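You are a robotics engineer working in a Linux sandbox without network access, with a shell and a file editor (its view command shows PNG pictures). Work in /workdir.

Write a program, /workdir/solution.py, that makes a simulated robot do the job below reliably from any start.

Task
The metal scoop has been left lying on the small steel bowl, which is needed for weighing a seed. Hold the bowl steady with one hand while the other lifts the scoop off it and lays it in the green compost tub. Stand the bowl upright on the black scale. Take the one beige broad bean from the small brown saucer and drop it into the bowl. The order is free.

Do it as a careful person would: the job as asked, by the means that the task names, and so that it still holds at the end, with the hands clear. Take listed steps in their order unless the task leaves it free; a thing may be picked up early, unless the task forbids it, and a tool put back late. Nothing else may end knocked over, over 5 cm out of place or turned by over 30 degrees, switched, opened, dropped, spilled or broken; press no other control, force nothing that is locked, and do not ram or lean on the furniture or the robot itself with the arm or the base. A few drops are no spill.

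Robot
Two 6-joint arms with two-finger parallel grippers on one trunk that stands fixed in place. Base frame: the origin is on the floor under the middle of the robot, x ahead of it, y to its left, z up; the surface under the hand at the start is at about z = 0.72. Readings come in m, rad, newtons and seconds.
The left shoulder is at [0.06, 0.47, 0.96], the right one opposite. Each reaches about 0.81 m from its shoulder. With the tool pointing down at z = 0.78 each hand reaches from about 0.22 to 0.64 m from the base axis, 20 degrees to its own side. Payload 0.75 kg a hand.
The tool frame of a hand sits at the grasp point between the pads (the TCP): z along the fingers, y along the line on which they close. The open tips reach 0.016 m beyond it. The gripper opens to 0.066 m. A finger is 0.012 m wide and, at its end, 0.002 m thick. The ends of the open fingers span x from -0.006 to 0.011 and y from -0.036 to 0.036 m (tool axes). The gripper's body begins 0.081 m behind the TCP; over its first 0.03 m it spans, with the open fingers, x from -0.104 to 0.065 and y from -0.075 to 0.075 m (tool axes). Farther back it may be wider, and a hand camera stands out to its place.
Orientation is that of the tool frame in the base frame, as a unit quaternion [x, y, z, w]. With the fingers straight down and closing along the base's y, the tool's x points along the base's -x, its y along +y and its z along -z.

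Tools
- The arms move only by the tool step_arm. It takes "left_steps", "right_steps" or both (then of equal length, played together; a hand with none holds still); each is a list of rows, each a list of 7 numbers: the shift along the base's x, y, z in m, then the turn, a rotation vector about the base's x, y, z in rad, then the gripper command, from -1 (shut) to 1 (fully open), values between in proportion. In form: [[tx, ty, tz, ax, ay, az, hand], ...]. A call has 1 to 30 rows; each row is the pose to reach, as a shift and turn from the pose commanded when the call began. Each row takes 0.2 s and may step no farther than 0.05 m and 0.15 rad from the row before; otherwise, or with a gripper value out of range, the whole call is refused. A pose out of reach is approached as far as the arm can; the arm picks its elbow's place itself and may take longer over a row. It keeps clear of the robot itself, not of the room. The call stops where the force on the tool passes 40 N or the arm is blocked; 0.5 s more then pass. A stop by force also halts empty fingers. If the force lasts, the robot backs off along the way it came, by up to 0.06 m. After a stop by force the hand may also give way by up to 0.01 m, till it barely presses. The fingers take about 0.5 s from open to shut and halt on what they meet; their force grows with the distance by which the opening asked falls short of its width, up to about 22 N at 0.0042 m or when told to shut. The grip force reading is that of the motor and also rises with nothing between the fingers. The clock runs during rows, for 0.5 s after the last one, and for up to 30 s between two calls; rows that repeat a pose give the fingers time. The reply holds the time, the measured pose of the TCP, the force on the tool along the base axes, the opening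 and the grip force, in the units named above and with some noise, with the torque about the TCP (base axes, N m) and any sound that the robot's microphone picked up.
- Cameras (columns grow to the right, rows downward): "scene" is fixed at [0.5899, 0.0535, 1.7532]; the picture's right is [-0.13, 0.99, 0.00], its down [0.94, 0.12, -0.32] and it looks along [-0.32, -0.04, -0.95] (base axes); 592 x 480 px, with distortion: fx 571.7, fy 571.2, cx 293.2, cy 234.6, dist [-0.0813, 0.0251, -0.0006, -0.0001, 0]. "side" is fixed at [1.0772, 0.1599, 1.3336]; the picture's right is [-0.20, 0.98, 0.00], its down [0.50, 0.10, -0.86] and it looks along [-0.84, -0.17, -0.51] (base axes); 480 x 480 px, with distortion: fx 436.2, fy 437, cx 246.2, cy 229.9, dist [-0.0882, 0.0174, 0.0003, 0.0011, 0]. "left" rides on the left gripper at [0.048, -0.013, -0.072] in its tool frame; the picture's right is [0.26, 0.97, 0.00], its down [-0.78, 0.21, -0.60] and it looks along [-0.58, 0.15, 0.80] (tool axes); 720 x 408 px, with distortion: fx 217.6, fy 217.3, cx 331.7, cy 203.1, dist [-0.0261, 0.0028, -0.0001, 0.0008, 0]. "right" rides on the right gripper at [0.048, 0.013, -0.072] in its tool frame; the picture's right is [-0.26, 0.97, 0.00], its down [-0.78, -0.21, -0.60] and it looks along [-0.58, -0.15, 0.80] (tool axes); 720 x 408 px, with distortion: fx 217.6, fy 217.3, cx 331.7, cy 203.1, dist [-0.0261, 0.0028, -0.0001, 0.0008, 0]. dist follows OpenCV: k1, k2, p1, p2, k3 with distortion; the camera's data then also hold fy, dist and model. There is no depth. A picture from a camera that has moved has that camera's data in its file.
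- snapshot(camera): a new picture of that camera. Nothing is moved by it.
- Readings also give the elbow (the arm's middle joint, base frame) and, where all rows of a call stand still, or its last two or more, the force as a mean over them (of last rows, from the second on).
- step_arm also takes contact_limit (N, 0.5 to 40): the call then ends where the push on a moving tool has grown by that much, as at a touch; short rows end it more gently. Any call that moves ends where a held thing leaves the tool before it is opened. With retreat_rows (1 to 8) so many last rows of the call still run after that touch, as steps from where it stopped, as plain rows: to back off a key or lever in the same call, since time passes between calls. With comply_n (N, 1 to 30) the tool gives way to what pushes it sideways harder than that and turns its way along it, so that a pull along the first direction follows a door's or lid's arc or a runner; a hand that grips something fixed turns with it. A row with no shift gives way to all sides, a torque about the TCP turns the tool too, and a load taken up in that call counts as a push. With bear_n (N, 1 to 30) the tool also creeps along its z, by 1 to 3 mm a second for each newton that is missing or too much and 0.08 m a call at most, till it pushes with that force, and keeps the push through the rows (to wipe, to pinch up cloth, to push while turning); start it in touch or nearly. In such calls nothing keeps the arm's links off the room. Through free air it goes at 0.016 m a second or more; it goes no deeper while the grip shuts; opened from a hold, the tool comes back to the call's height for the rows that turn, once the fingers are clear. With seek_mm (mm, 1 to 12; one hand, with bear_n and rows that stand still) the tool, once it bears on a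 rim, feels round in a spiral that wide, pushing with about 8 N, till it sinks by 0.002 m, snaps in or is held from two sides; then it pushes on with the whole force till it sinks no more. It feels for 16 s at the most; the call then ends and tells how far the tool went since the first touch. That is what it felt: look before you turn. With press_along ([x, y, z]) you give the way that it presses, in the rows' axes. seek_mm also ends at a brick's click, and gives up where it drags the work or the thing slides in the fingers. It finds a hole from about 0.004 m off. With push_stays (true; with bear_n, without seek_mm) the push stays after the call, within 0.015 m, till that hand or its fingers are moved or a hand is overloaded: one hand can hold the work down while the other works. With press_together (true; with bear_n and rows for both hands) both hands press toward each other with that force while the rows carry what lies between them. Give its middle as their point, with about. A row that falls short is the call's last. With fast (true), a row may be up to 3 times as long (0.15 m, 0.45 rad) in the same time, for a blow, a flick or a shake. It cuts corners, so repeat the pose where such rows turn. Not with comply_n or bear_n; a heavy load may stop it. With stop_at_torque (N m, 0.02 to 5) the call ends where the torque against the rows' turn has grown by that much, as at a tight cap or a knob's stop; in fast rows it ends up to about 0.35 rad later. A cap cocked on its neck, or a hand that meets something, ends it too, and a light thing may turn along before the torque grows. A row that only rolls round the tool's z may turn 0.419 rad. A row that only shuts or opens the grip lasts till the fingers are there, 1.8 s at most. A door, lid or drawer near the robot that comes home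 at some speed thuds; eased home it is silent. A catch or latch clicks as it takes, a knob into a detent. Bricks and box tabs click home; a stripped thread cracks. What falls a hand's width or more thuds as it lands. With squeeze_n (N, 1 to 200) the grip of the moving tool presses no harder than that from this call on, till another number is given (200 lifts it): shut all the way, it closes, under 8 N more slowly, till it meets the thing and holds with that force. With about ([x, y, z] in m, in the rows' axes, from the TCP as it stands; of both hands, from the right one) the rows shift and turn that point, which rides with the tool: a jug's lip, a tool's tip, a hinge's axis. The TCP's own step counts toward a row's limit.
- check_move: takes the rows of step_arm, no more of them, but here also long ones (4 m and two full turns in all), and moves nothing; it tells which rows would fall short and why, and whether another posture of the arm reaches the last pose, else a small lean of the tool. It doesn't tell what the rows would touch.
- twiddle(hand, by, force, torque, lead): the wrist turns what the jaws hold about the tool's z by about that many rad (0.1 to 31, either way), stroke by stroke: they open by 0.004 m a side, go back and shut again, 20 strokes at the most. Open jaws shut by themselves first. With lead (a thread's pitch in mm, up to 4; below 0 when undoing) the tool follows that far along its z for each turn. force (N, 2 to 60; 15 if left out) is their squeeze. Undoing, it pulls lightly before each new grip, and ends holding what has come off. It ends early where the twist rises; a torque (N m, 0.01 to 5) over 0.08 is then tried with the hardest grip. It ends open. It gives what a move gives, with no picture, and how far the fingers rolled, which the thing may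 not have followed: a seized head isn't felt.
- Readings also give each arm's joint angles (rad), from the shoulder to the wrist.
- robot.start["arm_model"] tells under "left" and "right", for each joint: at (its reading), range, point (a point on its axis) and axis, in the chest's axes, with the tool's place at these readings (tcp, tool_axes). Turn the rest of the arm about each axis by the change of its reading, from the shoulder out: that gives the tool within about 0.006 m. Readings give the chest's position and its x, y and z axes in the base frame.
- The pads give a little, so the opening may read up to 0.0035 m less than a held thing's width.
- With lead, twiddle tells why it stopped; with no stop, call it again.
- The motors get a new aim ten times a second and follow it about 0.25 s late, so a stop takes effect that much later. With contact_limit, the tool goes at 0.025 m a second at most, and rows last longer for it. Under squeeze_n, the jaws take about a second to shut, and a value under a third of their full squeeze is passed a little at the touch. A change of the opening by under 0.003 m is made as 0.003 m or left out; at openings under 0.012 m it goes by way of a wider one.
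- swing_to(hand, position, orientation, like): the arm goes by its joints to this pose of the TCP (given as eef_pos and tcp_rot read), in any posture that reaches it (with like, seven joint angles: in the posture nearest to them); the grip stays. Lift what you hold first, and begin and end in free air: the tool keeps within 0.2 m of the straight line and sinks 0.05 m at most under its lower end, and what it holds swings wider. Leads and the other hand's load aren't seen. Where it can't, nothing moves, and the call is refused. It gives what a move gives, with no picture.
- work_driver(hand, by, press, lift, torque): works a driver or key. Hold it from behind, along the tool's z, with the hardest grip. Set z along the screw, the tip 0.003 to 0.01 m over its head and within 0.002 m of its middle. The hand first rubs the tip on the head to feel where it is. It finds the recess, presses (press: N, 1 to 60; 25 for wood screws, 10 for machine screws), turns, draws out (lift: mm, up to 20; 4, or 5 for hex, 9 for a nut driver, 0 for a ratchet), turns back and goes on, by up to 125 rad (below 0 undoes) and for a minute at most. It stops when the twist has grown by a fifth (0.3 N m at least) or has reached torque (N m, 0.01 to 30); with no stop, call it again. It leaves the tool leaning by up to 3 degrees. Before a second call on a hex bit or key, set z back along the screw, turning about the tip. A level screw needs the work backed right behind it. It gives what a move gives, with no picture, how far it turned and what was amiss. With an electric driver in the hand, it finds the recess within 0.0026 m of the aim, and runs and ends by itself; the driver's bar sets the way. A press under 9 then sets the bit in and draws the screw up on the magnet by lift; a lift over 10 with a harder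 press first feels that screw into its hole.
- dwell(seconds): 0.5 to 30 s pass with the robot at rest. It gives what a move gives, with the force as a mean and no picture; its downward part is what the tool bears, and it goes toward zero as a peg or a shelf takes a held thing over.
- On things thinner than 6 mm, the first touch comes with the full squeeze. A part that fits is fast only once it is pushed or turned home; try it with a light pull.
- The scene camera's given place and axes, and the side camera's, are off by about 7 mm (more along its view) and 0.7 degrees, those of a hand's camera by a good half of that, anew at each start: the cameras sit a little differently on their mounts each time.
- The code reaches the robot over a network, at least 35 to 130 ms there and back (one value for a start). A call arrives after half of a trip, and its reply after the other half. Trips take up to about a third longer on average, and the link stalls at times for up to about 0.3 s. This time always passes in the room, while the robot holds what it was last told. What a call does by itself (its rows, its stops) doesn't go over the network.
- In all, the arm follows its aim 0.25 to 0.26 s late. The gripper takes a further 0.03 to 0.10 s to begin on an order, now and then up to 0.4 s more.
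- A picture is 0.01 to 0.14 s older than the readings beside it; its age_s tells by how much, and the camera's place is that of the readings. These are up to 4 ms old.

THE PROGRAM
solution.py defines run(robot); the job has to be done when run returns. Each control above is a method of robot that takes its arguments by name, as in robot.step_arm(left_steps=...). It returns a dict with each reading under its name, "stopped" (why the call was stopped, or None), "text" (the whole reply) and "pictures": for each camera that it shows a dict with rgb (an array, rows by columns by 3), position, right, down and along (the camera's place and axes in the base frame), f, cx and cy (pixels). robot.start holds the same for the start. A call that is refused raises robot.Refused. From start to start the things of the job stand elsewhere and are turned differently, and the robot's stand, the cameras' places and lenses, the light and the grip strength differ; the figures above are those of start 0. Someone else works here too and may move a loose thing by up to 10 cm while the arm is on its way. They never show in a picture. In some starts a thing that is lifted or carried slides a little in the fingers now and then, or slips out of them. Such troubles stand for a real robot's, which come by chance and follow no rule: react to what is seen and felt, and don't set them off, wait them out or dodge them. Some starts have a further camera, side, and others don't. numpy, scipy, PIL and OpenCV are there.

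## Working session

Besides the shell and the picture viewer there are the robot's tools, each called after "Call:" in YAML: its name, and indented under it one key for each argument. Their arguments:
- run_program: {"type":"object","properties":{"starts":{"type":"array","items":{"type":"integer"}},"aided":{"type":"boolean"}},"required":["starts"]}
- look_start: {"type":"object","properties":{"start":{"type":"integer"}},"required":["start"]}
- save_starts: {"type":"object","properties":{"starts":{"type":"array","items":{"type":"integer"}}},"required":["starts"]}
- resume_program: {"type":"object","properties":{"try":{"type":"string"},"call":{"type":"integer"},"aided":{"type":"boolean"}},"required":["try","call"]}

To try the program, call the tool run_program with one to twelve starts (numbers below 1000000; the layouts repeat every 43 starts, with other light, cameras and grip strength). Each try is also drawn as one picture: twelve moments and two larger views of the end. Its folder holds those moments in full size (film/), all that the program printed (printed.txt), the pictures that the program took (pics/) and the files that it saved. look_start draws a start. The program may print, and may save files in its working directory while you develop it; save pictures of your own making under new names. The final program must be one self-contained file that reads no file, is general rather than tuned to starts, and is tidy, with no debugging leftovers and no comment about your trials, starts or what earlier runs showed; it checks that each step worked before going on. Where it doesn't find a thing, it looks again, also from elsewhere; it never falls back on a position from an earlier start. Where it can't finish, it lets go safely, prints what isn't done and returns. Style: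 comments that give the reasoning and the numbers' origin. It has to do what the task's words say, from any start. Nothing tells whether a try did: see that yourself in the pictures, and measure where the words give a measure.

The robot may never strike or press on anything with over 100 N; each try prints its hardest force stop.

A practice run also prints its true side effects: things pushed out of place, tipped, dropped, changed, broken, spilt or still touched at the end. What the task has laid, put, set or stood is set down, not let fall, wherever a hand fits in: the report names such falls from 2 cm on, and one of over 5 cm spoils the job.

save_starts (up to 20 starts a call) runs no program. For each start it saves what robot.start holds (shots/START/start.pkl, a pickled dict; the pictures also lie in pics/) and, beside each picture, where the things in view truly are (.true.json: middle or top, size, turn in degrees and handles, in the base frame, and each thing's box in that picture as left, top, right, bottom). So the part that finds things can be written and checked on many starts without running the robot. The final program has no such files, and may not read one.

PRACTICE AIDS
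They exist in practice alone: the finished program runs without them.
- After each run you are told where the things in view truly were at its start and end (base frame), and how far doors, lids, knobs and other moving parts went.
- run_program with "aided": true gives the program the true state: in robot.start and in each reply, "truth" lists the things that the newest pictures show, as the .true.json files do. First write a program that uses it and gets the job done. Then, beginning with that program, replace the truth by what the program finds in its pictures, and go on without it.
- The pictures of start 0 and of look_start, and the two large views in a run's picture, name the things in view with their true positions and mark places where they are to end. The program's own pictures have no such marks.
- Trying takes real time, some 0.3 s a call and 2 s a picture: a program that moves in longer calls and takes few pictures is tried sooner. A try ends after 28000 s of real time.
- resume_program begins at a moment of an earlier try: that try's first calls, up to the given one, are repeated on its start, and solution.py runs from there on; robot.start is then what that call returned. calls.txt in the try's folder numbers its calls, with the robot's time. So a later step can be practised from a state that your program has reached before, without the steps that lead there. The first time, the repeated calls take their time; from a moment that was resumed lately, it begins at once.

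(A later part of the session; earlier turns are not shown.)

Call:
run_program:
  starts: [32,33,34,35,36,37]

```text
start 32: the program ran to its end; ended at 250 s after 151 calls; force stops 0; side effects: none; picture: runs/024_start32/film.png
truly, at the start (base frame, m): weighing dish middle [0.455, 0.0, 0.743], turned -90.0 degrees; compost scoop middle [0.455, -0.009, 0.778], turned -89.0 degrees; compost tub middle [0.35, 0.253, 0.765], turned -82.0 degrees; seed scale pan top [0.443, -0.25, 0.738], turned -90.0 degrees; broad bean seed middle [0.33, -0.1, 0.727], turned -90.0 degrees; bean saucer middle [0.33, -0.1, 0.73], turned -90.0 degrees; seed scale middle [0.425, -0.25, 0.729], turned -90.0 degrees; seed scale tare button middle [0.339, -0.305, 0.739], slid to -0.0 (shut 0.0, open 0.002); comfrey leaves middle [0.671, 0.266, 0.861], turned to 0.0 degrees (shut 0.0, open 75.0); tansy leaves middle [0.69, 0.032, 0.844], turned to -0.0 degrees (shut 0.0, open 75.0); tansy leaves middle [0.675, -0.02, 0.842], turned to 0.3 degrees (shut 0.0, open 75.0); comfrey leaves middle [0.666, 0.311, 0.871], turned to 0.2 degrees (shut 0.0, open 75.0); wire card holder middle [0.687, -0.33, 0.983], turned -90.0 degrees; tansy leaves middle [0.715, -0.141, 0.844], turned to 0.1 degrees (shut 0.0, open 75.0); tansy plant middle [0.688, 0.007, 0.766], turned -93.0 degrees; comfrey plant middle [0.672, 0.284, 0.769], turned -93.0 degrees
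truly, at the end (base frame, m): weighing dish middle [0.45, -0.245, 0.761], turned -135.0 degrees; compost scoop middle [0.338, 0.261, 0.762], turned -119.0 degrees; compost tub middle [0.35, 0.253, 0.765], turned -82.0 degrees; seed scale pan top [0.443, -0.25, 0.738], turned -90.0 degrees; broad bean seed middle [0.448, -0.252, 0.745], turned -72.0 degrees; seed scale tare button middle [0.339, -0.305, 0.739], slid to -0.0 (shut 0.0, open 0.002); seed scale middle [0.425, -0.25, 0.729], turned -90.0 degrees; comfrey leaves middle [0.657, 0.41, 0.88], turned to 0.6 degrees (shut 0.0, open 75.0); bean saucer middle [0.336, -0.1, 0.73], turned -90.0 degrees; comfrey leaves middle [0.666, 0.311, 0.871], turned to 0.2 degrees (shut 0.0, open 75.0); wire card holder middle [0.687, -0.33, 0.983], turned -90.0 degrees; comfrey leaves middle [0.671, 0.266, 0.861], turned to 0.0 degrees (shut 0.0, open 75.0); comfrey leaves middle [0.691, 0.385, 0.872], turned to -0.3 degrees (shut 0.0, open 75.0)
truly, parts that move: seed scale tare button slides from 0 (shut) to 2 (open) mm: -0 at the start, -0 to -0 on the way, -0 at the end; comfrey leaves turns from 0 (shut) to 75 (open) degrees: 0 at the start, 0 to 0.2 on the way, 0 at the end; tansy leaves turns from 0 (shut) to 75 (open) degrees: -0 at the start, -0 to 0.3 on the way, -0 at the end; tansy leaves turns from 0 (shut) to 75 (open) degrees: 0.1 at the start, 0 to 0.1 on the way, 0 at the end; comfrey leaves turns from 0 (shut) to 75 (open) degrees: 0.6 at the start, -0.3 to 0.6 on the way, -0.3 at the end; tagetes leaves turns from 0 (shut) to 75 (open) degrees: 0.1 at the start, 0.1 to 0.1 on the way, 0.1 at the end; comfrey leaves turns from 0 (shut) to 75 (open) degrees: 0 at the start, 0 to 0.6 on the way, 0.6 at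 the end; tansy leaves turns from 0 (shut) to 75 (open) degrees: 0.3 at the start, 0.3 to 0.3 on the way, 0.3 at the end
Done.

start 33: the program ran to its end; ended at 255 s after 153 calls; force stops 0; side effects: none; picture: runs/024_start33/film.png
truly, at the start (base frame, m): weighing dish middle [0.455, -0.05, 0.743], turned -90.0 degrees; compost scoop middle [0.455, -0.059, 0.778], turned -89.0 degrees; compost tub middle [0.393, 0.354, 0.765], turned -167.0 degrees; seed scale pan top [0.443, -0.3, 0.738], turned -90.0 degrees; broad bean seed middle [0.33, -0.15, 0.727], turned -90.0 degrees; bean saucer middle [0.33, -0.15, 0.73], turned -90.0 degrees; comfrey leaves middle [0.671, 0.216, 0.861], turned to 0.0 degrees (shut 0.0, open 75.0); comfrey leaves middle [0.666, 0.261, 0.871], turned to 0.2 degrees (shut 0.0, open 75.0); comfrey leaves middle [0.657, 0.36, 0.88], turned to 0.6 degrees (shut 0.0, open 75.0); seed scale tare button middle [0.339, -0.355, 0.739], slid to -0.0 (shut 0.0, open 0.002); seed scale middle [0.425, -0.3, 0.729], turned -90.0 degrees; comfrey plant middle [0.672, 0.234, 0.769], turned -93.0 degrees; tansy leaves middle [0.69, -0.017, 0.844], turned to -0.0 degrees (shut 0.0, open 75.0); comfrey leaves middle [0.691, 0.336, 0.872], turned to -0.3 degrees (shut 0.0, open 75.0); tansy leaves middle [0.675, -0.07, 0.842], turned to 0.3 degrees (shut 0.0, open 75.0)
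truly, at the end (base frame, m): weighing dish middle [0.448, -0.299, 0.761], turned -138.0 degrees; compost scoop middle [0.394, 0.338, 0.762], turned -139.0 degrees; compost tub middle [0.393, 0.354, 0.765], turned -167.0 degrees; seed scale pan top [0.443, -0.3, 0.738], turned -90.0 degrees; broad bean seed middle [0.442, -0.3, 0.745], turned -94.0 degrees; seed scale tare button middle [0.339, -0.355, 0.739], slid to -0.0 (shut 0.0, open 0.002); seed scale middle [0.425, -0.3, 0.729], turned -90.0 degrees; bean saucer middle [0.325, -0.15, 0.73], turned -91.0 degrees; comfrey leaves middle [0.657, 0.36, 0.88], turned to 0.6 degrees (shut 0.0, open 75.0); wire card holder middle [0.687, -0.38, 0.983], turned -90.0 degrees; comfrey leaves middle [0.666, 0.261, 0.871], turned to 0.2 degrees (shut 0.0, open 75.0); comfrey leaves middle [0.691, 0.336, 0.872], turned to -0.3 degrees (shut 0.0, open 75.0); comfrey leaves middle [0.671, 0.216, 0.861], turned to 0.0 degrees (shut 0.0, open 75.0)
truly, parts that move: comfrey leaves turns from 0 (shut) to 75 (open) degrees: 0 at the start, 0 to 0.2 on the way, 0 at the end; comfrey leaves turns from 0 (shut) to 75 (open) degrees: 0.6 at the start, -0.3 to 0.6 on the way, -0.3 at the end; seed scale tare button slides from 0 (shut) to 2 (open) mm: -0 at the start, -0 to -0 on the way, -0 at the end; tansy leaves turns from 0 (shut) to 75 (open) degrees: -0 at the start, -0 to 0.3 on the way, 0.3 at the end; tansy leaves turns from 0 (shut) to 75 (open) degrees: 0.1 at the start, 0 to 0.1 on the way, 0 at the end; tagetes leaves turns from 0 (shut) to 75 (open) degrees: 0.1 at the start, 0.1 to 0.1 on the way, 0.1 at the end; comfrey leaves turns from 0 (shut) to 75 (open) degrees: 0.6 at the start, 0 to 0.6 on the way, 0.6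 at the end; tansy leaves turns from 0 (shut) to 75 (open) degrees: 0.3 at the start, 0.3 to 0.3 on the way, 0.3 at the end
Done.

start 34: the program ran to its end; ended at 249 s after 149 calls; force stops 0; side effects: none; picture: runs/024_start34/film.png
truly, at the start (base frame, m): weighing dish middle [0.455, -0.05, 0.743], turned -90.0 degrees; compost scoop middle [0.455, -0.06, 0.778], turned -89.0 degrees; compost tub middle [0.381, 0.346, 0.765], turned 129.0 degrees; seed scale pan top [0.443, -0.3, 0.738], turned -90.0 degrees; broad bean seed middle [0.33, -0.15, 0.727], turned -90.0 degrees; bean saucer middle [0.33, -0.15, 0.73], turned -90.0 degrees; seed scale middle [0.425, -0.3, 0.729], turned -90.0 degrees; seed scale tare button middle [0.339, -0.355, 0.739], slid to -0.0 (shut 0.0, open 0.002); tansy leaves middle [0.674, -0.07, 0.842], turned to 0.3 degrees (shut 0.0, open 75.0); wire card holder middle [0.687, -0.38, 0.983], turned -90.0 degrees; comfrey leaves middle [0.671, 0.216, 0.861], turned to 0.0 degrees (shut 0.0, open 75.0); tansy leaves middle [0.715, -0.191, 0.844], turned to 0.1 degrees (shut 0.0, open 75.0); comfrey leaves middle [0.666, 0.261, 0.871], turned to 0.2 degrees (shut 0.0, open 75.0); tansy leaves middle [0.69, -0.018, 0.844], turned to -0.0 degrees (shut 0.0, open 75.0); tansy leaves middle [0.716, -0.139, 0.831], turned to 0.0 degrees (shut 0.0, open 75.0); tansy plant middle [0.718, -0.169, 0.766], turned -86.0 degrees
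truly, at the end (base frame, m): weighing dish middle [0.449, -0.301, 0.761], turned -139.0 degrees; compost scoop middle [0.364, 0.351, 0.76], turned -84.0 degrees; compost tub middle [0.381, 0.346, 0.765], turned 129.0 degrees; seed scale pan top [0.443, -0.3, 0.738], turned -90.0 degrees; broad bean seed middle [0.443, -0.307, 0.745], turned -89.0 degrees; seed scale tare button middle [0.339, -0.355, 0.739], slid to -0.0 (shut 0.0, open 0.002); seed scale middle [0.425, -0.3, 0.729], turned -90.0 degrees; bean saucer middle [0.325, -0.15, 0.73], turned -90.0 degrees; comfrey leaves middle [0.657, 0.36, 0.88], turned to 0.6 degrees (shut 0.0, open 75.0); wire card holder middle [0.687, -0.38, 0.983], turned -90.0 degrees; comfrey leaves middle [0.666, 0.261, 0.871], turned to 0.2 degrees (shut 0.0, open 75.0); comfrey leaves middle [0.691, 0.335, 0.872], turned to -0.3 degrees (shut 0.0, open 75.0); comfrey leaves middle [0.671, 0.216, 0.861], turned to 0.0 degrees (shut 0.0, open 75.0)
truly, parts that move: seed scale tare button slides from 0 (shut) to 2 (open) mm: -0 at the start, -0 to -0 on the way, -0 at the end; tansy leaves turns from 0 (shut) to 75 (open) degrees: 0.3 at the start, -0 to 0.3 on the way, -0 at the end; comfrey leaves turns from 0 (shut) to 75 (open) degrees: 0 at the start, 0 to 0.2 on the way, 0 at the end; tansy leaves turns from 0 (shut) to 75 (open) degrees: 0.1 at the start, 0 to 0.1 on the way, 0 at the end; comfrey leaves turns from 0 (shut) to 75 (open) degrees: 0.6 at the start, -0.3 to 0.6 on the way, -0.3 at the end; tagetes leaves turns from 0 (shut) to 75 (open) degrees: 0.1 at the start, 0.1 to 0.1 on the way, 0.1 at the end; comfrey leaves turns from 0 (shut) to 75 (open) degrees: 0 at the start, 0 to 0.6 on the way, 0.6 at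 the end; tansy leaves turns from 0 (shut) to 75 (open) degrees: 0.3 at the start, 0.3 to 0.3 on the way, 0.3 at the end
Done.

start 35: the program ran to its end; ended at 258 s after 148 calls; force stops 0; side effects: none; picture: runs/024_start35/film.png
truly, at the start (base frame, m): weighing dish middle [0.405, 0.0, 0.743], turned -90.0 degrees; compost scoop middle [0.405, -0.01, 0.778], turned -89.0 degrees; compost tub middle [0.336, 0.334, 0.765], turned -21.0 degrees; seed scale pan top [0.393, -0.25, 0.738], turned -90.0 degrees; broad bean seed middle [0.28, -0.1, 0.727], turned -90.0 degrees; seed scale middle [0.375, -0.25, 0.729], turned -90.0 degrees; bean saucer middle [0.28, -0.1, 0.73], turned -90.0 degrees; tansy leaves middle [0.625, -0.02, 0.842], turned to 0.3 degrees (shut 0.0, open 75.0); tansy leaves middle [0.665, -0.141, 0.844], turned to 0.1 degrees (shut 0.0, open 75.0); seed scale tare button middle [0.289, -0.305, 0.739], slid to -0.0 (shut 0.0, open 0.002); comfrey leaves middle [0.621, 0.266, 0.861], turned to 0.0 degrees (shut 0.0, open 75.0); tansy leaves middle [0.666, -0.089, 0.831], turned to 0.0 degrees (shut 0.0, open 75.0); comfrey leaves middle [0.616, 0.311, 0.871], turned to 0.2 degrees (shut 0.0, open 75.0); tansy leaves middle [0.64, 0.032, 0.844], turned to -0.0 degrees (shut 0.0, open 75.0); wire card holder middle [0.637, -0.33, 0.983], turned -90.0 degrees; tansy plant middle [0.668, -0.119, 0.766], turned -86.0 degrees
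truly, at the end (base frame, m): weighing dish middle [0.397, -0.248, 0.761], turned -137.0 degrees; compost scoop middle [0.335, 0.323, 0.762], turned -178.0 degrees; compost tub middle [0.336, 0.334, 0.765], turned -21.0 degrees; seed scale pan top [0.393, -0.25, 0.738], turned -90.0 degrees; broad bean seed middle [0.395, -0.252, 0.745], turned -90.0 degrees; seed scale tare button middle [0.289, -0.305, 0.739], slid to -0.0 (shut 0.0, open 0.002); seed scale middle [0.375, -0.25, 0.729], turned -90.0 degrees; wire card holder middle [0.637, -0.33, 0.983], turned -90.0 degrees; comfrey leaves middle [0.607, 0.41, 0.88], turned to 0.6 degrees (shut 0.0, open 75.0); comfrey leaves middle [0.616, 0.311, 0.871], turned to 0.2 degrees (shut 0.0, open 75.0); comfrey leaves middle [0.621, 0.266, 0.861], turned to 0.0 degrees (shut 0.0, open 75.0); comfrey leaves middle [0.641, 0.385, 0.872], turned to -0.3 degrees (shut 0.0, open 75.0); bean saucer middle [0.277, -0.101, 0.73], turned -90.0 degrees; tagetes leaves middle [0.669, -0.439, 0.882], turned to 0.1 degrees (shut 0.0, open 75.0); comfrey plant middle [0.622, 0.284, 0.769], turned -93.0 degrees; comfrey plant middle [0.63, 0.402, 0.769], turned -87.0 degrees
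truly, parts that move: tansy leaves turns from 0 (shut) to 75 (open) degrees: 0.3 at the start, -0 to 0.3 on the way, 0.3 at the end; tansy leaves turns from 0 (shut) to 75 (open) degrees: 0.1 at the start, 0 to 0.1 on the way, 0 at the end; seed scale tare button slides from 0 (shut) to 2 (open) mm: -0 at the start, -0 to -0 on the way, -0 at the end; comfrey leaves turns from 0 (shut) to 75 (open) degrees: 0 at the start, 0 to 0.2 on the way, 0 at the end; comfrey leaves turns from 0 (shut) to 75 (open) degrees: 0.6 at the start, 0 to 0.6 on the way, 0.6 at the end; comfrey leaves turns from 0 (shut) to 75 (open) degrees: 0.6 at the start, -0.3 to 0.6 on the way, -0.3 at the end; tagetes leaves turns from 0 (shut) to 75 (open) degrees: 0.1 at the start, 0.1 to 0.1 on the way, 0.1 at the end; tansy leaves turns from 0 (shut) to 75 (open) degrees: 0.3 at the start, 0.3 to 0.3 on the way, 0.3 at the end
Done.

start 36: the program ran to its end; ended at 235 s after 142 calls; force stops 0; side effects: none; picture: runs/024_start36/film.png
truly, at the start (base frame, m): weighing dish middle [0.405, 0.0, 0.743], turned -90.0 degrees; compost scoop middle [0.405, -0.01, 0.778], turned -89.0 degrees; compost tub middle [0.365, 0.342, 0.765], turned -80.0 degrees; seed scale pan top [0.393, -0.25, 0.738], turned -90.0 degrees; broad bean seed middle [0.28, -0.1, 0.727], turned -90.0 degrees; seed scale middle [0.375, -0.25, 0.729], turned -90.0 degrees; wire card holder middle [0.637, -0.33, 0.983], turned -90.0 degrees; seed scale tare button middle [0.289, -0.305, 0.739], slid to -0.0 (shut 0.0, open 0.002); tansy leaves middle [0.665, -0.141, 0.844], turned to 0.1 degrees (shut 0.0, open 75.0); bean saucer middle [0.28, -0.1, 0.73], turned -90.0 degrees; tansy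 leaves middle [0.625, -0.02, 0.842], turned to 0.3 degrees (shut 0.0, open 75.0); tansy leaves middle [0.666, -0.089, 0.831], turned to 0.0 degrees (shut 0.0, open 75.0); tansy plant middle [0.668, -0.119, 0.766], turned -86.0 degrees; tagetes leaves middle [0.669, -0.439, 0.882], turned to 0.1 degrees (shut 0.0, open 75.0); tansy leaves middle [0.64, 0.032, 0.844], turned to -0.0 degrees (shut 0.0, open 75.0); comfrey leaves middle [0.621, 0.266, 0.861], turned to 0.0 degrees (shut 0.0, open 75.0)
truly, at the end (base frame, m): weighing dish middle [0.402, -0.251, 0.761], turned -136.0 degrees; compost scoop middle [0.36, 0.355, 0.762], turned -115.0 degrees; compost tub middle [0.365, 0.345, 0.765], turned -80.0 degrees; seed scale pan top [0.393, -0.25, 0.738], turned -90.0 degrees; broad bean seed middle [0.398, -0.257, 0.745], turned -90.0 degrees; seed scale tare button middle [0.289, -0.305, 0.739], slid to -0.0 (shut 0.0, open 0.002); seed scale middle [0.375, -0.25, 0.729], turned -90.0 degrees; wire card holder middle [0.637, -0.33, 0.983], turned -90.0 degrees; comfrey leaves middle [0.607, 0.41, 0.88], turned to 0.6 degrees (shut 0.0, open 75.0); comfrey leaves middle [0.616, 0.311, 0.871], turned to 0.2 degrees (shut 0.0, open 75.0); comfrey leaves middle [0.621, 0.266, 0.861], turned to 0.0 degrees (shut 0.0, open 75.0); comfrey leaves middle [0.641, 0.385, 0.872], turned to -0.3 degrees (shut 0.0, open 75.0); bean saucer middle [0.279, -0.099, 0.73], turned -90.0 degrees; tagetes leaves middle [0.669, -0.439, 0.882], turned to 0.1 degrees (shut 0.0, open 75.0); comfrey plant middle [0.622, 0.284, 0.769], turned -93.0 degrees; tagetes leaves middle [0.664, -0.536, 0.88], turned to -0.0 degrees (shut 0.0, open 75.0)
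truly, parts that move: seed scale tare button slides from 0 (shut) to 2 (open) mm: -0 at the start, -0 to -0 on the way, -0 at the end; tansy leaves turns from 0 (shut) to 75 (open) degrees: 0.1 at the start, 0 to 0.1 on the way, 0 at the end; tansy leaves turns from 0 (shut) to 75 (open) degrees: 0.3 at the start, -0 to 0.3 on the way, 0.3 at the end; tagetes leaves turns from 0 (shut) to 75 (open) degrees: 0.1 at the start, 0.1 to 0.1 on the way, 0.1 at the end; comfrey leaves turns from 0 (shut) to 75 (open) degrees: 0 at the start, 0 to 0.6 on the way, 0.6 at the end; comfrey leaves turns from 0 (shut) to 75 (open) degrees: 0.6 at the start, -0.3 to 0.6 on the way, -0.3 at the end; comfrey leaves turns from 0 (shut) to 75 (open) degrees: 0.2 at the start, 0 to 0.2 on the way, 0 at the end; tansy leaves turns from 0 (shut) to 75 (open) degrees: 0.3 at the start, 0.3 to 0.3 on the way, 0.3 at the end
Done.

start 37: the program ran to its end; ended at 247 s after 147 calls; force stops 0; side effects: none; picture: runs/024_start37/film.png
truly, at the start (base frame, m): weighing dish middle [0.405, 0.0, 0.743], turned -90.0 degrees; compost scoop middle [0.405, -0.009, 0.778], turned -89.0 degrees; compost tub middle [0.341, 0.342, 0.765], turned 109.0 degrees; seed scale pan top [0.393, -0.25, 0.738], turned -90.0 degrees; broad bean seed middle [0.28, -0.1, 0.727], turned -90.0 degrees; comfrey leaves middle [0.621, 0.266, 0.861], turned to 0.0 degrees (shut 0.0, open 75.0); comfrey leaves middle [0.616, 0.311, 0.871], turned to 0.2 degrees (shut 0.0, open 75.0); bean saucer middle [0.28, -0.1, 0.73], turned -90.0 degrees; comfrey leaves middle [0.607, 0.41, 0.88], turned to 0.6 degrees (shut 0.0, open 75.0); tansy leaves middle [0.64, 0.033, 0.844], turned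 to -0.0 degrees (shut 0.0, open 75.0); comfrey plant middle [0.622, 0.284, 0.769], turned -93.0 degrees; seed scale middle [0.375, -0.25, 0.729], turned -90.0 degrees; comfrey leaves middle [0.641, 0.386, 0.872], turned to -0.3 degrees (shut 0.0, open 75.0); tansy leaves middle [0.625, -0.02, 0.842], turned to 0.3 degrees (shut 0.0, open 75.0); seed scale tare button middle [0.289, -0.305, 0.739], slid to -0.0 (shut 0.0, open 0.002); wire card holder middle [0.637, -0.33, 0.983], turned -90.0 degrees
truly, at the end (base frame, m): weighing dish middle [0.399, -0.248, 0.761], turned -137.0 degrees; compost scoop middle [0.32, 0.342, 0.761], turned -104.0 degrees; compost tub middle [0.34, 0.341, 0.765], turned 109.0 degrees; seed scale pan top [0.393, -0.25, 0.738], turned -90.0 degrees; broad bean seed middle [0.395, -0.253, 0.745], turned -87.0 degrees; seed scale tare button middle [0.289, -0.305, 0.739], slid to -0.0 (shut 0.0, open 0.002); seed scale middle [0.375, -0.25, 0.729], turned -90.0 degrees; comfrey leaves middle [0.607, 0.41, 0.88], turned to 0.6 degrees (shut 0.0, open 75.0); wire card holder middle [0.637, -0.33, 0.983], turned -90.0 degrees; comfrey leaves middle [0.616, 0.311, 0.871], turned to 0.2 degrees (shut 0.0, open 75.0); comfrey leaves middle [0.621, 0.266, 0.861], turned to 0.0 degrees (shut 0.0, open 75.0); comfrey leaves middle [0.641, 0.386, 0.872], turned to -0.3 degrees (shut 0.0, open 75.0); bean saucer middle [0.284, -0.099, 0.73], turned -90.0 degrees; tagetes leaves middle [0.669, -0.439, 0.882], turned to 0.1 degrees (shut 0.0, open 75.0); comfrey plant middle [0.622, 0.284, 0.769], turned -93.0 degrees; comfrey plant middle [0.63, 0.402, 0.769], turned -87.0 degrees
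truly, parts that move: comfrey leaves turns from 0 (shut) to 75 (open) degrees: 0 at the start, 0 to 0.2 on the way, 0 at the end; comfrey leaves turns from 0 (shut) to 75 (open) degrees: 0.6 at the start, -0.3 to 0.6 on the way, -0.3 at the end; tansy leaves turns from 0 (shut) to 75 (open) degrees: -0 at the start, -0 to 0.3 on the way, 0.3 at the end; seed scale tare button slides from 0 (shut) to 2 (open) mm: -0 at the start, -0 to -0 on the way, -0 at the end; tansy leaves turns from 0 (shut) to 75 (open) degrees: 0.1 at the start, 0 to 0.1 on the way, 0 at the end; tagetes leaves turns from 0 (shut) to 75 (open) degrees: 0.1 at the start, 0.1 to 0.1 on the way, 0.1 at the end; tansy leaves turns from 0 (shut) to 75 (open) degrees: 0.3 at the start, 0.3 to 0.3 on the way, 0.3 at the end; comfrey leaves turns from 0 (shut) to 75 (open) degrees: 0 at the start, 0 to 0.6 on the way, 0.6 at the end
Done.
```

```bash
cd /workdir && md5sum solution.py final.py && wc -l solution.py && ls runs | tail -20
```

```text
8bb351dfd39846e64d2758a24e48c75b  solution.py
8bb351dfd39846e64d2758a24e48c75b  final.py
1557 solution.py
022_start87
022_start88
022_start92
022_start97
022_start98
022_start99
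023_start132
023_start133
023_start134
023_start136
023_start137
023_start138
023_start88
023_start98
024_start32
024_start33
024_start34
024_start35
024_start36
024_start37
```

Call:
run_program:
  starts: [38,39,40,41,42]

```text
start 38: the program ran to its end; ended at 274 s after 161 calls; force stops 0; side effects: none; picture: runs/025_start38/film.png
truly, at the start (base frame, m): weighing dish middle [0.455, -0.05, 0.743], turned -90.0 degrees; compost scoop middle [0.455, -0.059, 0.778], turned -89.0 degrees; compost tub middle [0.373, 0.213, 0.765], turned 1.0 degrees; seed scale pan top [0.443, -0.3, 0.738], turned -90.0 degrees; broad bean seed middle [0.33, -0.15, 0.727], turned -90.0 degrees; bean saucer middle [0.33, -0.15, 0.73], turned -90.0 degrees; seed scale middle [0.425, -0.3, 0.729], turned -90.0 degrees; seed scale tare button middle [0.339, -0.355, 0.739], slid to -0.0 (shut 0.0, open 0.002); comfrey leaves middle [0.671, 0.216, 0.861], turned to 0.0 degrees (shut 0.0, open 75.0); comfrey leaves middle [0.666, 0.261, 0.871], turned to 0.2 degrees (shut 0.0, open 75.0); tansy leaves middle [0.69, -0.017, 0.844], turned to -0.0 degrees (shut 0.0, open 75.0); tansy leaves middle [0.675, -0.07, 0.842], turned to 0.3 degrees (shut 0.0, open 75.0); comfrey leaves middle [0.657, 0.36, 0.88], turned to 0.6 degrees (shut 0.0, open 75.0); comfrey plant middle [0.672, 0.234, 0.769], turned -93.0 degrees; comfrey leaves middle [0.691, 0.336, 0.872], turned to -0.3 degrees (shut 0.0, open 75.0); tansy leaves middle [0.715, -0.191, 0.844], turned to 0.1 degrees (shut 0.0, open 75.0)
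truly, at the end (base frame, m): weighing dish middle [0.451, -0.298, 0.761], turned -133.0 degrees; compost scoop middle [0.382, 0.201, 0.762], turned -151.0 degrees; compost tub middle [0.373, 0.213, 0.765], turned 1.0 degrees; seed scale pan top [0.443, -0.3, 0.738], turned -90.0 degrees; broad bean seed middle [0.459, -0.301, 0.745], turned -92.0 degrees; seed scale tare button middle [0.339, -0.355, 0.739], slid to -0.0 (shut 0.0, open 0.002); seed scale middle [0.425, -0.3, 0.729], turned -90.0 degrees; bean saucer middle [0.325, -0.15, 0.73], turned -90.0 degrees; comfrey leaves middle [0.657, 0.36, 0.88], turned to 0.6 degrees (shut 0.0, open 75.0); wire card holder middle [0.687, -0.38, 0.983], turned -90.0 degrees; comfrey leaves middle [0.666, 0.261, 0.871], turned to 0.2 degrees (shut 0.0, open 75.0); comfrey leaves middle [0.691, 0.336, 0.872], turned to -0.3 degrees (shut 0.0, open 75.0); comfrey leaves middle [0.671, 0.216, 0.861], turned to 0.0 degrees (shut 0.0, open 75.0)
truly, parts that move: seed scale tare button slides from 0 (shut) to 2 (open) mm: -0 at the start, -0 to -0 on the way, -0 at the end; comfrey leaves turns from 0 (shut) to 75 (open) degrees: 0 at the start, 0 to 0.2 on the way, 0 at the end; tansy leaves turns from 0 (shut) to 75 (open) degrees: -0 at the start, -0 to 0.3 on the way, 0.3 at the end; comfrey leaves turns from 0 (shut) to 75 (open) degrees: 0.6 at the start, -0.3 to 0.6 on the way, -0.3 at the end; tansy leaves turns from 0 (shut) to 75 (open) degrees: 0.1 at the start, 0 to 0.1 on the way, 0 at the end; tagetes leaves turns from 0 (shut) to 75 (open) degrees: 0.1 at the start, 0.1 to 0.1 on the way, 0.1 at the end; comfrey leaves turns from 0 (shut) to 75 (open) degrees: 0.6 at the start, 0 to 0.6 on the way, 0.6 at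 the end; tansy leaves turns from 0 (shut) to 75 (open) degrees: 0.3 at the start, 0.3 to 0.3 on the way, 0.3 at the end
Done.

start 39: the program ran to its end; ended at 261 s after 153 calls; force stops 0; side effects: none; picture: runs/025_start39/film.png
truly, at the start (base frame, m): weighing dish middle [0.405, 0.05, 0.743], turned -90.0 degrees; compost scoop middle [0.405, 0.04, 0.778], turned -89.0 degrees; compost tub middle [0.35, 0.418, 0.765], turned -92.0 degrees; seed scale pan top [0.393, -0.2, 0.738], turned -90.0 degrees; broad bean seed middle [0.28, -0.05, 0.727], turned -90.0 degrees; bean saucer middle [0.28, -0.05, 0.73], turned -90.0 degrees; seed scale middle [0.375, -0.2, 0.729], turned -90.0 degrees; seed scale tare button middle [0.289, -0.255, 0.739], slid to -0.0 (shut 0.0, open 0.002); comfrey leaves middle [0.621, 0.316, 0.861], turned to 0.0 degrees (shut 0.0, open 75.0); comfrey leaves middle [0.616, 0.361, 0.871], turned to 0.2 degrees (shut 0.0, open 75.0); tansy leaves middle [0.625, 0.03, 0.842], turned to 0.3 degrees (shut 0.0, open 75.0); tansy leaves middle [0.64, 0.082, 0.844], turned to -0.0 degrees (shut 0.0, open 75.0); tansy leaves middle [0.665, -0.091, 0.844], turned to 0.1 degrees (shut 0.0, open 75.0); tansy leaves middle [0.666, -0.039, 0.831], turned to 0.0 degrees (shut 0.0, open 75.0); comfrey plant middle [0.622, 0.334, 0.769], turned -93.0 degrees; comfrey leaves middle [0.607, 0.46, 0.88], turned to 0.6 degrees (shut 0.0, open 75.0)
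truly, at the end (base frame, m): weighing dish middle [0.402, -0.199, 0.761], turned -138.0 degrees; compost scoop middle [0.33, 0.421, 0.76], turned -126.0 degrees; compost tub middle [0.348, 0.418, 0.765], turned -93.0 degrees; seed scale pan top [0.393, -0.2, 0.738], turned -90.0 degrees; broad bean seed middle [0.401, -0.2, 0.745], turned -94.0 degrees; seed scale tare button middle [0.289, -0.255, 0.739], slid to -0.0 (shut 0.0, open 0.002); seed scale middle [0.375, -0.2, 0.729], turned -90.0 degrees; comfrey leaves middle [0.616, 0.361, 0.871], turned to 0.2 degrees (shut 0.0, open 75.0); wire card holder middle [0.637, -0.28, 0.983], turned -90.0 degrees; comfrey leaves middle [0.607, 0.46, 0.88], turned to 0.6 degrees (shut 0.0, open 75.0); comfrey leaves middle [0.621, 0.316, 0.861], turned to 0.0 degrees (shut 0.0, open 75.0); comfrey leaves middle [0.641, 0.435, 0.872], turned to -0.3 degrees (shut 0.0, open 75.0); tagetes leaves middle [0.669, -0.389, 0.882], turned to 0.1 degrees (shut 0.0, open 75.0); tagetes leaves middle [0.664, -0.486, 0.88], turned to -0.0 degrees (shut 0.0, open 75.0); comfrey plant middle [0.622, 0.334, 0.769], turned -93.0 degrees; bean saucer middle [0.28, -0.049, 0.73], turned -90.0 degrees
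truly, parts that move: seed scale tare button slides from 0 (shut) to 2 (open) mm: -0 at the start, -0 to -0 on the way, -0 at the end; comfrey leaves turns from 0 (shut) to 75 (open) degrees: 0 at the start, 0 to 0.2 on the way, 0 at the end; tansy leaves turns from 0 (shut) to 75 (open) degrees: 0.3 at the start, -0 to 0.3 on the way, -0 at the end; tansy leaves turns from 0 (shut) to 75 (open) degrees: 0.1 at the start, 0 to 0.1 on the way, 0 at the end; comfrey leaves turns from 0 (shut) to 75 (open) degrees: 0.6 at the start, -0.3 to 0.6 on the way, -0.3 at the end; tagetes leaves turns from 0 (shut) to 75 (open) degrees: 0.1 at the start, 0.1 to 0.1 on the way, 0.1 at the end; tagetes leaves turns from 0 (shut) to 75 (open) degrees: -0 at the start, -0 to -0 on the way, -0 at the end; tagetes leaves turns from 0 (shut) to 75 (open) degrees: 0.1 at the start, 0.1 to 0.1 on the way, 0.1 at the end
Done.

start 40: the program ran to its end; ended at 269 s after 164 calls; force stops 0; side effects: none; picture: runs/025_start40/film.png
truly, at the start (base frame, m): weighing dish middle [0.355, 0.05, 0.743], turned -90.0 degrees; compost scoop middle [0.355, 0.041, 0.778], turned -89.0 degrees; compost tub middle [0.322, 0.305, 0.765], turned -82.0 degrees; seed scale pan top [0.343, -0.2, 0.738], turned -90.0 degrees; broad bean seed middle [0.23, -0.05, 0.727], turned -90.0 degrees; tansy leaves middle [0.59, 0.083, 0.844], turned to -0.0 degrees (shut 0.0, open 75.0); comfrey leaves middle [0.571, 0.316, 0.861], turned to 0.0 degrees (shut 0.0, open 75.0); seed scale middle [0.325, -0.2, 0.729], turned -90.0 degrees; tansy leaves middle [0.575, 0.03, 0.842], turned to 0.3 degrees (shut 0.0, open 75.0); bean saucer middle [0.23, -0.05, 0.73], turned -90.0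 degrees; comfrey leaves middle [0.566, 0.361, 0.871], turned to 0.2 degrees (shut 0.0, open 75.0); tansy leaves middle [0.615, -0.091, 0.844], turned to 0.1 degrees (shut 0.0, open 75.0); tansy leaves middle [0.616, -0.038, 0.831], turned to 0.0 degrees (shut 0.0, open 75.0); seed scale tare button middle [0.239, -0.255, 0.739], slid to -0.0 (shut 0.0, open 0.002); wire card holder middle [0.587, -0.28, 0.983], turned -90.0 degrees; tansy leaves middle [0.688, 0.139, 0.879], turned to 0.3 degrees (shut 0.0, open 75.0)
truly, at the end (base frame, m): weighing dish middle [0.347, -0.195, 0.761], turned -137.0 degrees; compost scoop middle [0.333, 0.326, 0.765], turned -110.0 degrees; compost tub middle [0.322, 0.309, 0.765], turned -81.0 degrees; seed scale pan top [0.343, -0.2, 0.738], turned -90.0 degrees; broad bean seed middle [0.348, -0.195, 0.745], turned -92.0 degrees; wire card holder middle [0.587, -0.28, 0.983], turned -90.0 degrees; seed scale tare button middle [0.239, -0.255, 0.739], slid to -0.0 (shut 0.0, open 0.002); comfrey leaves middle [0.566, 0.361, 0.871], turned to 0.2 degrees (shut 0.0, open 75.0); comfrey leaves middle [0.557, 0.46, 0.88], turned to 0.6 degrees (shut 0.0, open 75.0); comfrey leaves middle [0.571, 0.316, 0.861], turned to 0.0 degrees (shut 0.0, open 75.0); seed scale middle [0.325, -0.2, 0.729], turned -90.0 degrees; comfrey leaves middle [0.591, 0.436, 0.872], turned to -0.3 degrees (shut 0.0, open 75.0); tagetes leaves middle [0.619, -0.389, 0.882], turned to 0.1 degrees (shut 0.0, open 75.0); tagetes leaves middle [0.615, -0.486, 0.88], turned to -0.0 degrees (shut 0.0, open 75.0); comfrey plant middle [0.572, 0.334, 0.769], turned -93.0 degrees; comfrey plant middle [0.58, 0.452, 0.769], turned -87.0 degrees
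truly, parts that move: tansy leaves turns from 0 (shut) to 75 (open) degrees: -0 at the start, -0 to 0.3 on the way, 0.3 at the end; comfrey leaves turns from 0 (shut) to 75 (open) degrees: 0 at the start, 0 to 0.2 on the way, 0 at the end; tansy leaves turns from 0 (shut) to 75 (open) degrees: 0.1 at the start, 0 to 0.1 on the way, 0 at the end; seed scale tare button slides from 0 (shut) to 2 (open) mm: -0 at the start, -0 to -0 on the way, -0 at the end; tansy leaves turns from 0 (shut) to 75 (open) degrees: 0.3 at the start, 0.3 to 0.3 on the way, 0.3 at the end; comfrey leaves turns from 0 (shut) to 75 (open) degrees: 0.6 at the start, -0.3 to 0.6 on the way, -0.3 at the end; tagetes leaves turns from 0 (shut) to 75 (open) degrees: 0.1 at the start, 0.1 to 0.1 on the way, 0.1 at the end; tagetes leaves turns from 0 (shut) to 75 (open) degrees: -0 at the start, -0 to -0 on the way, -0 at the end
Done.

start 41: the program ran to its end; ended at 313 s after 181 calls; force stops 0; side effects: none; picture: runs/025_start41/film.png
truly, at the start (base frame, m): weighing dish middle [0.405, 0.0, 0.743], turned -90.0 degrees; compost scoop middle [0.405, -0.009, 0.778], turned -89.0 degrees; compost tub middle [0.379, 0.253, 0.765], turned 96.0 degrees; seed scale pan top [0.393, -0.25, 0.738], turned -90.0 degrees; broad bean seed middle [0.28, -0.1, 0.727], turned -90.0 degrees; bean saucer middle [0.28, -0.1, 0.73], turned -90.0 degrees; seed scale middle [0.375, -0.25, 0.729], turned -90.0 degrees; seed scale tare button middle [0.289, -0.305, 0.739], slid to -0.0 (shut 0.0, open 0.002); comfrey leaves middle [0.621, 0.266, 0.861], turned to 0.0 degrees (shut 0.0, open 75.0); wire card holder middle [0.637, -0.33, 0.983], turned -90.0 degrees; tansy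 leaves middle [0.64, 0.033, 0.844], turned to -0.0 degrees (shut 0.0, open 75.0); comfrey leaves middle [0.616, 0.311, 0.871], turned to 0.2 degrees (shut 0.0, open 75.0); tansy leaves middle [0.625, -0.02, 0.842], turned to 0.3 degrees (shut 0.0, open 75.0); tansy leaves middle [0.665, -0.141, 0.844], turned to 0.1 degrees (shut 0.0, open 75.0); comfrey leaves middle [0.607, 0.41, 0.88], turned to 0.6 degrees (shut 0.0, open 75.0); tansy leaves middle [0.666, -0.088, 0.831], turned to 0.0 degrees (shut 0.0, open 75.0)
truly, at the end (base frame, m): weighing dish middle [0.4, -0.245, 0.761], turned -133.0 degrees; compost scoop middle [0.362, 0.257, 0.761], turned -120.0 degrees; compost tub middle [0.377, 0.252, 0.765], turned 96.0 degrees; seed scale pan top [0.393, -0.25, 0.738], turned -90.0 degrees; broad bean seed middle [0.401, -0.246, 0.745], turned -81.0 degrees; seed scale tare button middle [0.289, -0.305, 0.739], slid to -0.0 (shut 0.0, open 0.002); seed scale middle [0.375, -0.25, 0.729], turned -90.0 degrees; wire card holder middle [0.637, -0.33, 0.983], turned -90.0 degrees; comfrey leaves middle [0.607, 0.41, 0.88], turned to 0.6 degrees (shut 0.0, open 75.0); comfrey leaves middle [0.616, 0.311, 0.871], turned to 0.2 degrees (shut 0.0, open 75.0); comfrey leaves middle [0.621, 0.266, 0.861], turned to 0.0 degrees (shut 0.0, open 75.0); comfrey leaves middle [0.641, 0.386, 0.872], turned to -0.3 degrees (shut 0.0, open 75.0); bean saucer middle [0.277, -0.096, 0.73], turned -90.0 degrees; tagetes leaves middle [0.669, -0.439, 0.882], turned to 0.1 degrees (shut 0.0, open 75.0); comfrey plant middle [0.622, 0.284, 0.769], turned -93.0 degrees; comfrey plant middle [0.63, 0.402, 0.769], turned -87.0 degrees
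truly, parts that move: seed scale tare button slides from 0 (shut) to 2 (open) mm: -0 at the start, -0 to -0 on the way, -0 at the end; comfrey leaves turns from 0 (shut) to 75 (open) degrees: 0 at the start, 0 to 0.2 on the way, 0 at the end; tansy leaves turns from 0 (shut) to 75 (open) degrees: -0 at the start, -0 to 0.3 on the way, -0 at the end; tansy leaves turns from 0 (shut) to 75 (open) degrees: 0.1 at the start, 0 to 0.1 on the way, 0 at the end; comfrey leaves turns from 0 (shut) to 75 (open) degrees: 0.6 at the start, -0.3 to 0.6 on the way, -0.3 at the end; tagetes leaves turns from 0 (shut) to 75 (open) degrees: 0.1 at the start, 0.1 to 0.1 on the way, 0.1 at the end; tansy leaves turns from 0 (shut) to 75 (open) degrees: -0 at the start, -0 to 0.3 on the way, 0.3 at the end; tansy leaves turns from 0 (shut) to 75 (open) degrees: 0.3 at the start, 0.3 to 0.3 on the way, 0.3 at the end
move_scoop: the scoop does not lie in the tub
Done.

start 42: the program ran to its end; ended at 254 s after 155 calls; force stops 0; side effects: none; picture: runs/025_start42/film.png
truly, at the start (base frame, m): weighing dish middle [0.405, 0.0, 0.743], turned -90.0 degrees; compost scoop middle [0.405, -0.01, 0.778], turned -89.0 degrees; compost tub middle [0.351, 0.365, 0.765], turned -79.0 degrees; seed scale pan top [0.393, -0.25, 0.738], turned -90.0 degrees; broad bean seed middle [0.28, -0.1, 0.727], turned -90.0 degrees; comfrey leaves middle [0.621, 0.266, 0.861], turned to 0.0 degrees (shut 0.0, open 75.0); comfrey leaves middle [0.616, 0.311, 0.871], turned to 0.2 degrees (shut 0.0, open 75.0); tansy leaves middle [0.64, 0.032, 0.844], turned to -0.0 degrees (shut 0.0, open 75.0); bean saucer middle [0.28, -0.1, 0.73], turned -90.0 degrees; tansy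 leaves middle [0.625, -0.02, 0.842], turned to 0.3 degrees (shut 0.0, open 75.0); seed scale middle [0.375, -0.25, 0.729], turned -90.0 degrees; seed scale tare button middle [0.289, -0.305, 0.739], slid to -0.0 (shut 0.0, open 0.002); comfrey plant middle [0.622, 0.284, 0.769], turned -93.0 degrees; tansy plant middle [0.638, 0.007, 0.766], turned -93.0 degrees; comfrey leaves middle [0.607, 0.41, 0.88], turned to 0.6 degrees (shut 0.0, open 75.0); comfrey leaves middle [0.641, 0.385, 0.872], turned to -0.3 degrees (shut 0.0, open 75.0)
truly, at the end (base frame, m): weighing dish middle [0.403, -0.249, 0.761], turned -139.0 degrees; compost scoop middle [0.346, 0.367, 0.762], turned -113.0 degrees; compost tub middle [0.351, 0.365, 0.765], turned -79.0 degrees; seed scale pan top [0.393, -0.25, 0.738], turned -90.0 degrees; broad bean seed middle [0.406, -0.253, 0.745], turned -114.0 degrees; seed scale tare button middle [0.289, -0.305, 0.739], slid to -0.0 (shut 0.0, open 0.002); seed scale middle [0.375, -0.25, 0.729], turned -90.0 degrees; comfrey leaves middle [0.607, 0.41, 0.88], turned to 0.6 degrees (shut 0.0, open 75.0); wire card holder middle [0.637, -0.33, 0.983], turned -90.0 degrees; comfrey leaves middle [0.616, 0.311, 0.871], turned to 0.2 degrees (shut 0.0, open 75.0); comfrey leaves middle [0.621, 0.266, 0.861], turned to 0.0 degrees (shut 0.0, open 75.0); comfrey leaves middle [0.641, 0.385, 0.872], turned to -0.3 degrees (shut 0.0, open 75.0); bean saucer middle [0.284, -0.098, 0.73], turned -90.0 degrees; tagetes leaves middle [0.669, -0.439, 0.882], turned to 0.1 degrees (shut 0.0, open 75.0); comfrey plant middle [0.622, 0.284, 0.769], turned -93.0 degrees; comfrey plant middle [0.63, 0.402, 0.769], turned -87.0 degrees
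truly, parts that move: comfrey leaves turns from 0 (shut) to 75 (open) degrees: 0 at the start, 0 to 0.2 on the way, 0 at the end; tansy leaves turns from 0 (shut) to 75 (open) degrees: -0 at the start, -0 to 0.3 on the way, -0 at the end; seed scale tare button slides from 0 (shut) to 2 (open) mm: -0 at the start, -0 to -0 on the way, -0 at the end; comfrey leaves turns from 0 (shut) to 75 (open) degrees: 0.6 at the start, -0.3 to 0.6 on the way, -0.3 at the end; tansy leaves turns from 0 (shut) to 75 (open) degrees: 0.1 at the start, 0 to 0.1 on the way, 0 at the end; tagetes leaves turns from 0 (shut) to 75 (open) degrees: 0.1 at the start, 0.1 to 0.1 on the way, 0.1 at the end; tansy leaves turns from 0 (shut) to 75 (open) degrees: 0.1 at the start, 0.1 to 0.3 on the way, 0.3 at the end; tansy leaves turns from 0 (shut) to 75 (open) degrees: 0.3 at the start, 0.3 to 0.3 on the way, 0.3 at the end
Done.
```

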